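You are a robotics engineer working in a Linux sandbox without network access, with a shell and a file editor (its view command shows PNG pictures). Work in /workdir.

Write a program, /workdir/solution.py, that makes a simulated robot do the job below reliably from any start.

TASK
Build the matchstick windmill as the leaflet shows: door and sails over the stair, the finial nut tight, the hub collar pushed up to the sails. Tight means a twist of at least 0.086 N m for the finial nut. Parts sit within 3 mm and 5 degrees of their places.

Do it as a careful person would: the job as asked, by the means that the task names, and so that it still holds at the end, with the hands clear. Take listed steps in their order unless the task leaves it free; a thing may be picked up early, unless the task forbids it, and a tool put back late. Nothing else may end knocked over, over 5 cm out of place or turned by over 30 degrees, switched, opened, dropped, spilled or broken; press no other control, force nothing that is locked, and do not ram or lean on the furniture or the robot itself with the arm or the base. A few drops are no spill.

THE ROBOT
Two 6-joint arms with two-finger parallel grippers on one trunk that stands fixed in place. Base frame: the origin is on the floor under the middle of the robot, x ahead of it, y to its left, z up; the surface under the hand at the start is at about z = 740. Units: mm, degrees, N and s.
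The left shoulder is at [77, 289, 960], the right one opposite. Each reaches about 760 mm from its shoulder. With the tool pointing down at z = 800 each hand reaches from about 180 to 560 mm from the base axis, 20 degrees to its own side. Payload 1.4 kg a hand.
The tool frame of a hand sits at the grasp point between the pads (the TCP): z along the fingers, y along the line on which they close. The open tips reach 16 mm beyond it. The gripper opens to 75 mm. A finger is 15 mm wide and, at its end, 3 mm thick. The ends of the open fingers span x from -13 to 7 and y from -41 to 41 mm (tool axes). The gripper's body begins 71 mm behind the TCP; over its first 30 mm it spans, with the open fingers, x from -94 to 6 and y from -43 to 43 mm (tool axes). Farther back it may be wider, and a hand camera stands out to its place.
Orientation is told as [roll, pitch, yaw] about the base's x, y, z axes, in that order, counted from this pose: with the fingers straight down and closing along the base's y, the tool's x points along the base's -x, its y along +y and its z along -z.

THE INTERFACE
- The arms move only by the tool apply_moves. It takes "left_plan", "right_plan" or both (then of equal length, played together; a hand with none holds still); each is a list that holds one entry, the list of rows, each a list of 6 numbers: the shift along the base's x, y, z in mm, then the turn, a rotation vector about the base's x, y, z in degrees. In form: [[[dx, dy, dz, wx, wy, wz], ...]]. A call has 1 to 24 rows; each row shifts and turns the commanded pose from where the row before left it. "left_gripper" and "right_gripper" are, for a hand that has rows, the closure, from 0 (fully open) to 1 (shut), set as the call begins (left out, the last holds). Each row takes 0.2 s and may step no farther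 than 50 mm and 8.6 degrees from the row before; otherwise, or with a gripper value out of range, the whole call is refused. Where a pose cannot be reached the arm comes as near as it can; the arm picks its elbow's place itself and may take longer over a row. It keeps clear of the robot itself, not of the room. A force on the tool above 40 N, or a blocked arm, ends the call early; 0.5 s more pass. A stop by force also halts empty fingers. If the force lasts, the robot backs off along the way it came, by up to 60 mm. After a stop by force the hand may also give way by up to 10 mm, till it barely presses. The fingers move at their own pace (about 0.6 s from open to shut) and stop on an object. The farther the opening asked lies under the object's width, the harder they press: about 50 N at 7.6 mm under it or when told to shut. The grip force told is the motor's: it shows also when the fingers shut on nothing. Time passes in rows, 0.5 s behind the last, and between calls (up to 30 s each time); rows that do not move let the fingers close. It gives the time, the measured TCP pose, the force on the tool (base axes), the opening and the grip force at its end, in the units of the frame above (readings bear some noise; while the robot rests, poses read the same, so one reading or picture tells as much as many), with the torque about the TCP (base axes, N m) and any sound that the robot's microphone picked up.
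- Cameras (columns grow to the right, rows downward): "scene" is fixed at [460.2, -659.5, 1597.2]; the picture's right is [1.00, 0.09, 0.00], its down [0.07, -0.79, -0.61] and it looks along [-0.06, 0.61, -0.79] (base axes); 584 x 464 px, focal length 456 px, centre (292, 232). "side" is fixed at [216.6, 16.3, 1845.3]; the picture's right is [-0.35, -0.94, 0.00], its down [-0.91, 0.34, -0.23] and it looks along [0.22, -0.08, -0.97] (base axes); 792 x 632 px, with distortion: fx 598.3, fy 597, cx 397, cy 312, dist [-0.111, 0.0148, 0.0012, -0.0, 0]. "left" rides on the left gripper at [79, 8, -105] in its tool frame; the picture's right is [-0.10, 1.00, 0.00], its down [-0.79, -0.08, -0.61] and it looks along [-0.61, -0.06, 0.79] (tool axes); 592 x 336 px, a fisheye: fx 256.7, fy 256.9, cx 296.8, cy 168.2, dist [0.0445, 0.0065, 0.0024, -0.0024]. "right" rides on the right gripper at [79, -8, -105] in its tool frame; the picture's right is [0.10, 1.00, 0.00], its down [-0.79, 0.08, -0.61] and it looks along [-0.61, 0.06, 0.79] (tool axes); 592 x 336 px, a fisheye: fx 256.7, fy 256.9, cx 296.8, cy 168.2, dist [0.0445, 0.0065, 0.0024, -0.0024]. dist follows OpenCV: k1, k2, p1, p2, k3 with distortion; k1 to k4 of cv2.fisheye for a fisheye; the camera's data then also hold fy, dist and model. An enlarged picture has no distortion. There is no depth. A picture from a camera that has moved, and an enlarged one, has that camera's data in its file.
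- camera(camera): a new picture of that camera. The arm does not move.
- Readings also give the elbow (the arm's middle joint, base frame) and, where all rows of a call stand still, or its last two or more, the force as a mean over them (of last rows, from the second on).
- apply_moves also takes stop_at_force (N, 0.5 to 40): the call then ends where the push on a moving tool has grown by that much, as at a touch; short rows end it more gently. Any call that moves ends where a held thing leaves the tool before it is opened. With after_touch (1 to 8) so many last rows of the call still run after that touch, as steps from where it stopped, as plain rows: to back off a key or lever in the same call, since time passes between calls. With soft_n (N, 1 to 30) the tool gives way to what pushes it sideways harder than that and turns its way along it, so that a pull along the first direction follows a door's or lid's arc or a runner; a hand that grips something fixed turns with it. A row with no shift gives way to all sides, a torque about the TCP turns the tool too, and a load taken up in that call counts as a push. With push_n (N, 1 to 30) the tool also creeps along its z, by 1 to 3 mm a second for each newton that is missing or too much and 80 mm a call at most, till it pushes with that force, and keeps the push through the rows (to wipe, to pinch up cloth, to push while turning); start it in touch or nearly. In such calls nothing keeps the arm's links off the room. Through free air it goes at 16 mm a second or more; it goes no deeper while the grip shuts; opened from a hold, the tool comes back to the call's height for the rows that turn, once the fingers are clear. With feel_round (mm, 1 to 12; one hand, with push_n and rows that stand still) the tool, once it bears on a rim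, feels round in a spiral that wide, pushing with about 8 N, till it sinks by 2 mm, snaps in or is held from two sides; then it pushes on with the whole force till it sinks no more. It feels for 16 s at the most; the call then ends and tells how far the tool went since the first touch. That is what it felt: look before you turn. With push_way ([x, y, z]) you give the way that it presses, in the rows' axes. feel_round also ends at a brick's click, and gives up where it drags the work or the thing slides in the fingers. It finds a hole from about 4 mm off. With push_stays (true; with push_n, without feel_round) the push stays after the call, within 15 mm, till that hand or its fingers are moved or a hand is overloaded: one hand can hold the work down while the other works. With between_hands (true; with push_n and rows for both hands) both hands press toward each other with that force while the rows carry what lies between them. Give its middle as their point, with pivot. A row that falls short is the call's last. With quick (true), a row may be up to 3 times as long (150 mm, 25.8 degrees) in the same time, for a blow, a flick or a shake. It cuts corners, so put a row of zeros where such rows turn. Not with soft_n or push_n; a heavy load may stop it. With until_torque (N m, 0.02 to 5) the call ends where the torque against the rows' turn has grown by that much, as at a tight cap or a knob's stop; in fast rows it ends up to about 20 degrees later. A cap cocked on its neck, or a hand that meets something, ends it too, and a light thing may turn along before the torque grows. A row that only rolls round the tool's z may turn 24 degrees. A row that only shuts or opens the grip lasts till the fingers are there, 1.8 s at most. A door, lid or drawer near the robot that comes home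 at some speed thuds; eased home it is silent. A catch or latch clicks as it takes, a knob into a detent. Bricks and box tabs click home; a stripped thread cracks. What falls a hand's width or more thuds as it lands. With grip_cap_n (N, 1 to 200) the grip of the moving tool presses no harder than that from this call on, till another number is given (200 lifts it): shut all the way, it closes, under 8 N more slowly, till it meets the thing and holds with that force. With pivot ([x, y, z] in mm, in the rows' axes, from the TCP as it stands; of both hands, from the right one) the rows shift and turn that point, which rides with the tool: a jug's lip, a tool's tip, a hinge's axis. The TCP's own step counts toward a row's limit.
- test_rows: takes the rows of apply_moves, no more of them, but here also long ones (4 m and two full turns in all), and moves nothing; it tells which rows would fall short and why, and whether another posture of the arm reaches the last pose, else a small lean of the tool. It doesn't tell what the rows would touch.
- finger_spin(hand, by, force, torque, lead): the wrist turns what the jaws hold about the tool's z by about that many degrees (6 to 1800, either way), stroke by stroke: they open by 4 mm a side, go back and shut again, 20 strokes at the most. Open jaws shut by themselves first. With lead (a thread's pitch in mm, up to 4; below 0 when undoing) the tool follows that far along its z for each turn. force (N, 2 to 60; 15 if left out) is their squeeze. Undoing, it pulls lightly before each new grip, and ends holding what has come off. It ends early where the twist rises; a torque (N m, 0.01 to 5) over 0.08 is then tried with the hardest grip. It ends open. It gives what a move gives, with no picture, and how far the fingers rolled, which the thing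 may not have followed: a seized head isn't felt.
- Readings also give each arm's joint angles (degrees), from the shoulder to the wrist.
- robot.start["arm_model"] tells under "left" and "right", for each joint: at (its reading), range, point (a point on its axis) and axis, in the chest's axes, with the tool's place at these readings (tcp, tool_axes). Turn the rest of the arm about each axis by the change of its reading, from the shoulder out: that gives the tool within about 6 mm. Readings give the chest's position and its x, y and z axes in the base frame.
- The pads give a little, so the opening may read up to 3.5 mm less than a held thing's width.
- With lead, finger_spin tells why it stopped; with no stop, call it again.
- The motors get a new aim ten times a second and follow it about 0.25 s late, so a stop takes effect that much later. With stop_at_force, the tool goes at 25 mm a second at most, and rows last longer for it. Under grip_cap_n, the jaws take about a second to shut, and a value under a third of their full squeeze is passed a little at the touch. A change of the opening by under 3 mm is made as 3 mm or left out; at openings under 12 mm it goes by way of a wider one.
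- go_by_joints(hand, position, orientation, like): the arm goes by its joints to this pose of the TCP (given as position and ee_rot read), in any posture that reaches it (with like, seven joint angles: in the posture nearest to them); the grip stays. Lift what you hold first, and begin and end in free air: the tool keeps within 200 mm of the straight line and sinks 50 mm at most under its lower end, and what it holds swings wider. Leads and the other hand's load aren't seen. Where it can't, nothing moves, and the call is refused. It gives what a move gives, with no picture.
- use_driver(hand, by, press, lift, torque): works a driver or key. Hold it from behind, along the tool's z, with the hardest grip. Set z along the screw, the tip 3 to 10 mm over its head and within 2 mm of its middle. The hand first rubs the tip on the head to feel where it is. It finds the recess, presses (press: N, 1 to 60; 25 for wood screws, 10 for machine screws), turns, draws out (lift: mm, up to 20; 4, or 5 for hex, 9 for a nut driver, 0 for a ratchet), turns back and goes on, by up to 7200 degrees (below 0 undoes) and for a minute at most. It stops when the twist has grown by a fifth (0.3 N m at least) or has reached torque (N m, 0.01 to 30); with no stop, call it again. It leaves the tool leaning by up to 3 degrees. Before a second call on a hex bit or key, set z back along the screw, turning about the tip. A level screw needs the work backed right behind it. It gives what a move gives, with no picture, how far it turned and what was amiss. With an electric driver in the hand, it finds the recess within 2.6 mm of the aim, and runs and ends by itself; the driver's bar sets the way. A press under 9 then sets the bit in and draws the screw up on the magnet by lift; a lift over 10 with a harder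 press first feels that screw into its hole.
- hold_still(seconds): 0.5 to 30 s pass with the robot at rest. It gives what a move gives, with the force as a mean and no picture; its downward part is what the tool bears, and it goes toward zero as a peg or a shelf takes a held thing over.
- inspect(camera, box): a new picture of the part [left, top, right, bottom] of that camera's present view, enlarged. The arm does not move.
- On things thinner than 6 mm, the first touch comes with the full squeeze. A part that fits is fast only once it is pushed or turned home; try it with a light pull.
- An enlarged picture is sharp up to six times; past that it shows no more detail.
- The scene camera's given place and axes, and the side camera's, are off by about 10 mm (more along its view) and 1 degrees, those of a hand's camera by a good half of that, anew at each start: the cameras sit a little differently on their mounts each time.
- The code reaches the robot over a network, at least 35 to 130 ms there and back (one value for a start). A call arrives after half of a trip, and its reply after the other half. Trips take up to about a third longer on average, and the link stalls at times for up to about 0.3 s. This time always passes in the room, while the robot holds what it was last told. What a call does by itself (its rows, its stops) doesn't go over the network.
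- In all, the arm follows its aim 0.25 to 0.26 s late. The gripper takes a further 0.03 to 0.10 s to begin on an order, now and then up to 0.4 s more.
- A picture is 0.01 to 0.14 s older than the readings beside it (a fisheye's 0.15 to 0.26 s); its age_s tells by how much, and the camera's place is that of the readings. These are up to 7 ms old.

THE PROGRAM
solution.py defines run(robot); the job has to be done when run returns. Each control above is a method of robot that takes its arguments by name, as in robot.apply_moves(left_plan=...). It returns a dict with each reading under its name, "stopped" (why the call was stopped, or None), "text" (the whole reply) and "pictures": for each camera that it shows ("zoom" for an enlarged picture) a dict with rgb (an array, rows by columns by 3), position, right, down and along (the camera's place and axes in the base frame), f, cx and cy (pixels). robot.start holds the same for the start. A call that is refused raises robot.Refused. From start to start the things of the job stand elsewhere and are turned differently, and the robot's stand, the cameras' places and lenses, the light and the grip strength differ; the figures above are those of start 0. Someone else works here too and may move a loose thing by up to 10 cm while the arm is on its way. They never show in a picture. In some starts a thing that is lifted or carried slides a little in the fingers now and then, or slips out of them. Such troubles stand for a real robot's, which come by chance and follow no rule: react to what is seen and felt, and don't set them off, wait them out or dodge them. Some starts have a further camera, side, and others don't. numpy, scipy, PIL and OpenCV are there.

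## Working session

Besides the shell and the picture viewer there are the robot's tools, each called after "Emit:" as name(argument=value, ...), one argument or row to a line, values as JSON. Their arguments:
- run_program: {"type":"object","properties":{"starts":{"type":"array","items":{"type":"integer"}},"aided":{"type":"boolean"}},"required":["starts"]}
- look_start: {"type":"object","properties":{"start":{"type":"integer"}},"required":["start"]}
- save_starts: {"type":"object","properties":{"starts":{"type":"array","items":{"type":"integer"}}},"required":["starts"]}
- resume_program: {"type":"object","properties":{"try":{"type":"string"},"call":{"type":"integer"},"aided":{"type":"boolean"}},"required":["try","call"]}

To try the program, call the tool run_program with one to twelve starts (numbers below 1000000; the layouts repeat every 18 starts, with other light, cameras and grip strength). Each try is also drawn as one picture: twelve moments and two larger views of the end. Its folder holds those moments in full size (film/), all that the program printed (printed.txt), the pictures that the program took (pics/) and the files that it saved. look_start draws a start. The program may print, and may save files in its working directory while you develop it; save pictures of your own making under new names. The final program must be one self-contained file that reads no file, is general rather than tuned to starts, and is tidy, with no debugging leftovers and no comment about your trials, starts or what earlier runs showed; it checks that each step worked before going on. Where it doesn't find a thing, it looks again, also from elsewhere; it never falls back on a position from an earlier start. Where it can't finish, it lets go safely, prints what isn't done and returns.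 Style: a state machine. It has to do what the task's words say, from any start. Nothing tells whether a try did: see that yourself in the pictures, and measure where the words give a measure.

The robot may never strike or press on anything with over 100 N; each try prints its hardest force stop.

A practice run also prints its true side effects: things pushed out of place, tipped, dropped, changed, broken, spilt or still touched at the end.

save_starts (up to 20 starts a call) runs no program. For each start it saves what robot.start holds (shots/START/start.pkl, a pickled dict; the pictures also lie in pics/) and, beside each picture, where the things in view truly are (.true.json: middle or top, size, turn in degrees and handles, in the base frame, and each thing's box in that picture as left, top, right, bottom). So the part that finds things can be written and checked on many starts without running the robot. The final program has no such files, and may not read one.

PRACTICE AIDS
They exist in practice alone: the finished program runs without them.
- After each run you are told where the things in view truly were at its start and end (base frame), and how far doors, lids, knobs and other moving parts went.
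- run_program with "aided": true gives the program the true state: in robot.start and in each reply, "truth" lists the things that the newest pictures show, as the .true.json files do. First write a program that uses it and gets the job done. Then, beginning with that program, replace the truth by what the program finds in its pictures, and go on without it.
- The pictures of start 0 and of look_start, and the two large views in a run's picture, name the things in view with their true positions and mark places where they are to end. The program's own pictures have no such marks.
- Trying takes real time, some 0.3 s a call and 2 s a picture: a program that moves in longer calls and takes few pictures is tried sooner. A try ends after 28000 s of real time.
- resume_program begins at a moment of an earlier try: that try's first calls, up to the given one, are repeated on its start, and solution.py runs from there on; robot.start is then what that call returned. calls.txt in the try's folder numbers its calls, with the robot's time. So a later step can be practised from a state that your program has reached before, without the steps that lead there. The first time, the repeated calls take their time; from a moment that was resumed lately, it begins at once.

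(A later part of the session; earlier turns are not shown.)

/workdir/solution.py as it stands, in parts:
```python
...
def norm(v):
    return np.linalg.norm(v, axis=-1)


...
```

```bash
cd /workdir && export OMP_NUM_THREADS=1 OPENBLAS_NUM_THREADS=1 && cmp solution.py runs/080_start329/solution.py && echo same-file && grep -n -i "open(\|pickle\|truth\|#dev\|imwrite\|note(" solution.py | head; grep -n "^import\|^from" solution.py; python3 - <<'E'
import numpy as np
# tower axis T; rows: door, wide, gallery, medium, narrow, stair, head, roof, vane, shaft, red, blue, collar, nut (x, y, z, turn)
want=np.array([[0,784],[0,814],[0,838],[0,862],[0,892],[-48,770],[8,931],[0,939],[42.5,941],[-43,916],[-49,915],[-56,915],[-65.5,914],[0,962]])
R={320:((399,180),"399 180 784 -92;399 180 814 -90;399 180 838 -178;399 180 862 2;400 180 892 0;351 180 770 -90;407 181 931 -90;400 181 939 180;442 180 941 -90;356 181 916 -90;350 181 915 -90;343 181 915 1;334 181 914 90;400 181 962 0"),
321:((499,130),"499 130 784 -92;499 130 814 180;499 130 838 0;500 130 862 -1;500 130 892 -91;451 130 770 -90;508 130 931 -91;500 131 939 -89;542 130 941 -91;457 131 916 -91;451 131 915 -91;444 131 915 0;434 131 914 89;500 130 962 0"),
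322:((449,80),"449 80 784 -89;450 80 814 91;450 80 838 -90;450 80 862 -1;450 80 892 -91;401 81 770 -90;458 80 931 -91;451 81 939 0;493 80 941 -91;407 81 916 -90;401 81 915 -90;394 81 915 -1;384 81 914 -90;451 80 962 0"),
323:((499,30),"499 30 784 -88;499 30 814 -179;500 30 838 -90;500 31 862 0;500 31 892 89;452 30 770 -90;508 31 931 -91;500 31 939 90;542 30 941 -91;457 31 916 -91;451 31 915 -91;443 31 915 -1;431 30 774 90;500 31 962 0"),
324:((499,30),"499 30 784 -92;499 30 814 -90;499 30 838 92;499 30 862 2;500 30 892 -88;451 30 770 -90;508 31 931 -89;500 31 939 94;542 32 941 -89;456 30 916 -90;450 31 915 -90;443 31 915 0;434 30 914 -90;500 31 962 0"),
325:((499,30),"499 30 784 -88;499 30 814 2;499 31 838 -179;499 30 862 -179;500 30 892 -90;451 30 770 -91;507 30 931 -91;500 30 939 1;542 30 941 -91;456 31 916 -90;450 31 915 90;443 31 915 -1;433 30 914 90;500 30 962 0"),
326:((399,80),"399 80 784 -89;400 80 814 91;400 80 838 -179;400 79 862 1;401 79 892 -89;351 80 770 -90;409 80 931 -89;401 79 939 -89;443 80 941 -89;357 79 916 -90;351 79 915 -90;344 79 915 1;335 79 914 90;401 80 962 0"),
327:((399,180),"399 180 784 -88;399 180 814 91;399 180 838 -90;400 180 862 179;400 180 892 -91;351 181 770 -91;408 180 931 -91;400 180 939 180;442 180 941 -91;356 181 916 -90;350 181 915 90;343 181 915 -1;334 181 914 90;400 181 962 0"),
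328:((399,30),"399 31 784 -91;400 31 814 -92;400 31 838 -2;400 31 862 87;400 32 892 87;351 31 770 -90;408 32 931 -91;400 32 939 178;442 31 941 -91;356 32 916 -90;350 32 915 -90;343 32 915 0;334 32 914 -89;400 32 962 0"),
329:((499,80),"499 80 784 -90;499 80 814 -88;500 80 838 92;500 80 862 2;501 80 892 92;451 81 770 -90;508 80 931 -89;501 80 939 -178;543 80 941 -90;457 80 916 -90;451 80 915 90;444 80 915 0;434 80 914 -90;501 80 962 0")}
for s,(T,t) in R.items():
    a=np.array([r.split() for r in t.split(';')],float)
    d=np.linalg.norm(np.c_[a[:,0]-T[0]-want[:,0],a[:,1]-T[1],a[:,2]-want[:,1]],axis=1)
    print(s,'worst mm %.1f'%d.max(),'worst deg',np.abs((a[:,3]+45)%90-45).max())
E
```

```text
same-file
10:import collections
11:import contextlib
12:import copy
13:import functools
14:import itertools
16:import cv2
17:import numpy as np
18:from scipy.linalg import block_diag
19:from scipy.optimize import least_squares
20:from scipy.spatial import ConvexHull
21:from scipy.spatial.transform import Rotation
320 worst mm 1.4 worst deg 2.0
321 worst mm 1.4 worst deg 2.0
322 worst mm 2.2 worst deg 1.0
323 worst mm 140.0 worst deg 2.0
324 worst mm 2.1 worst deg 4.0
325 worst mm 1.0 worst deg 2.0
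326 worst mm 2.2 worst deg 1.0
327 worst mm 1.4 worst deg 2.0
328 worst mm 2.2 worst deg 3.0
329 worst mm 2.0 worst deg 2.0
```

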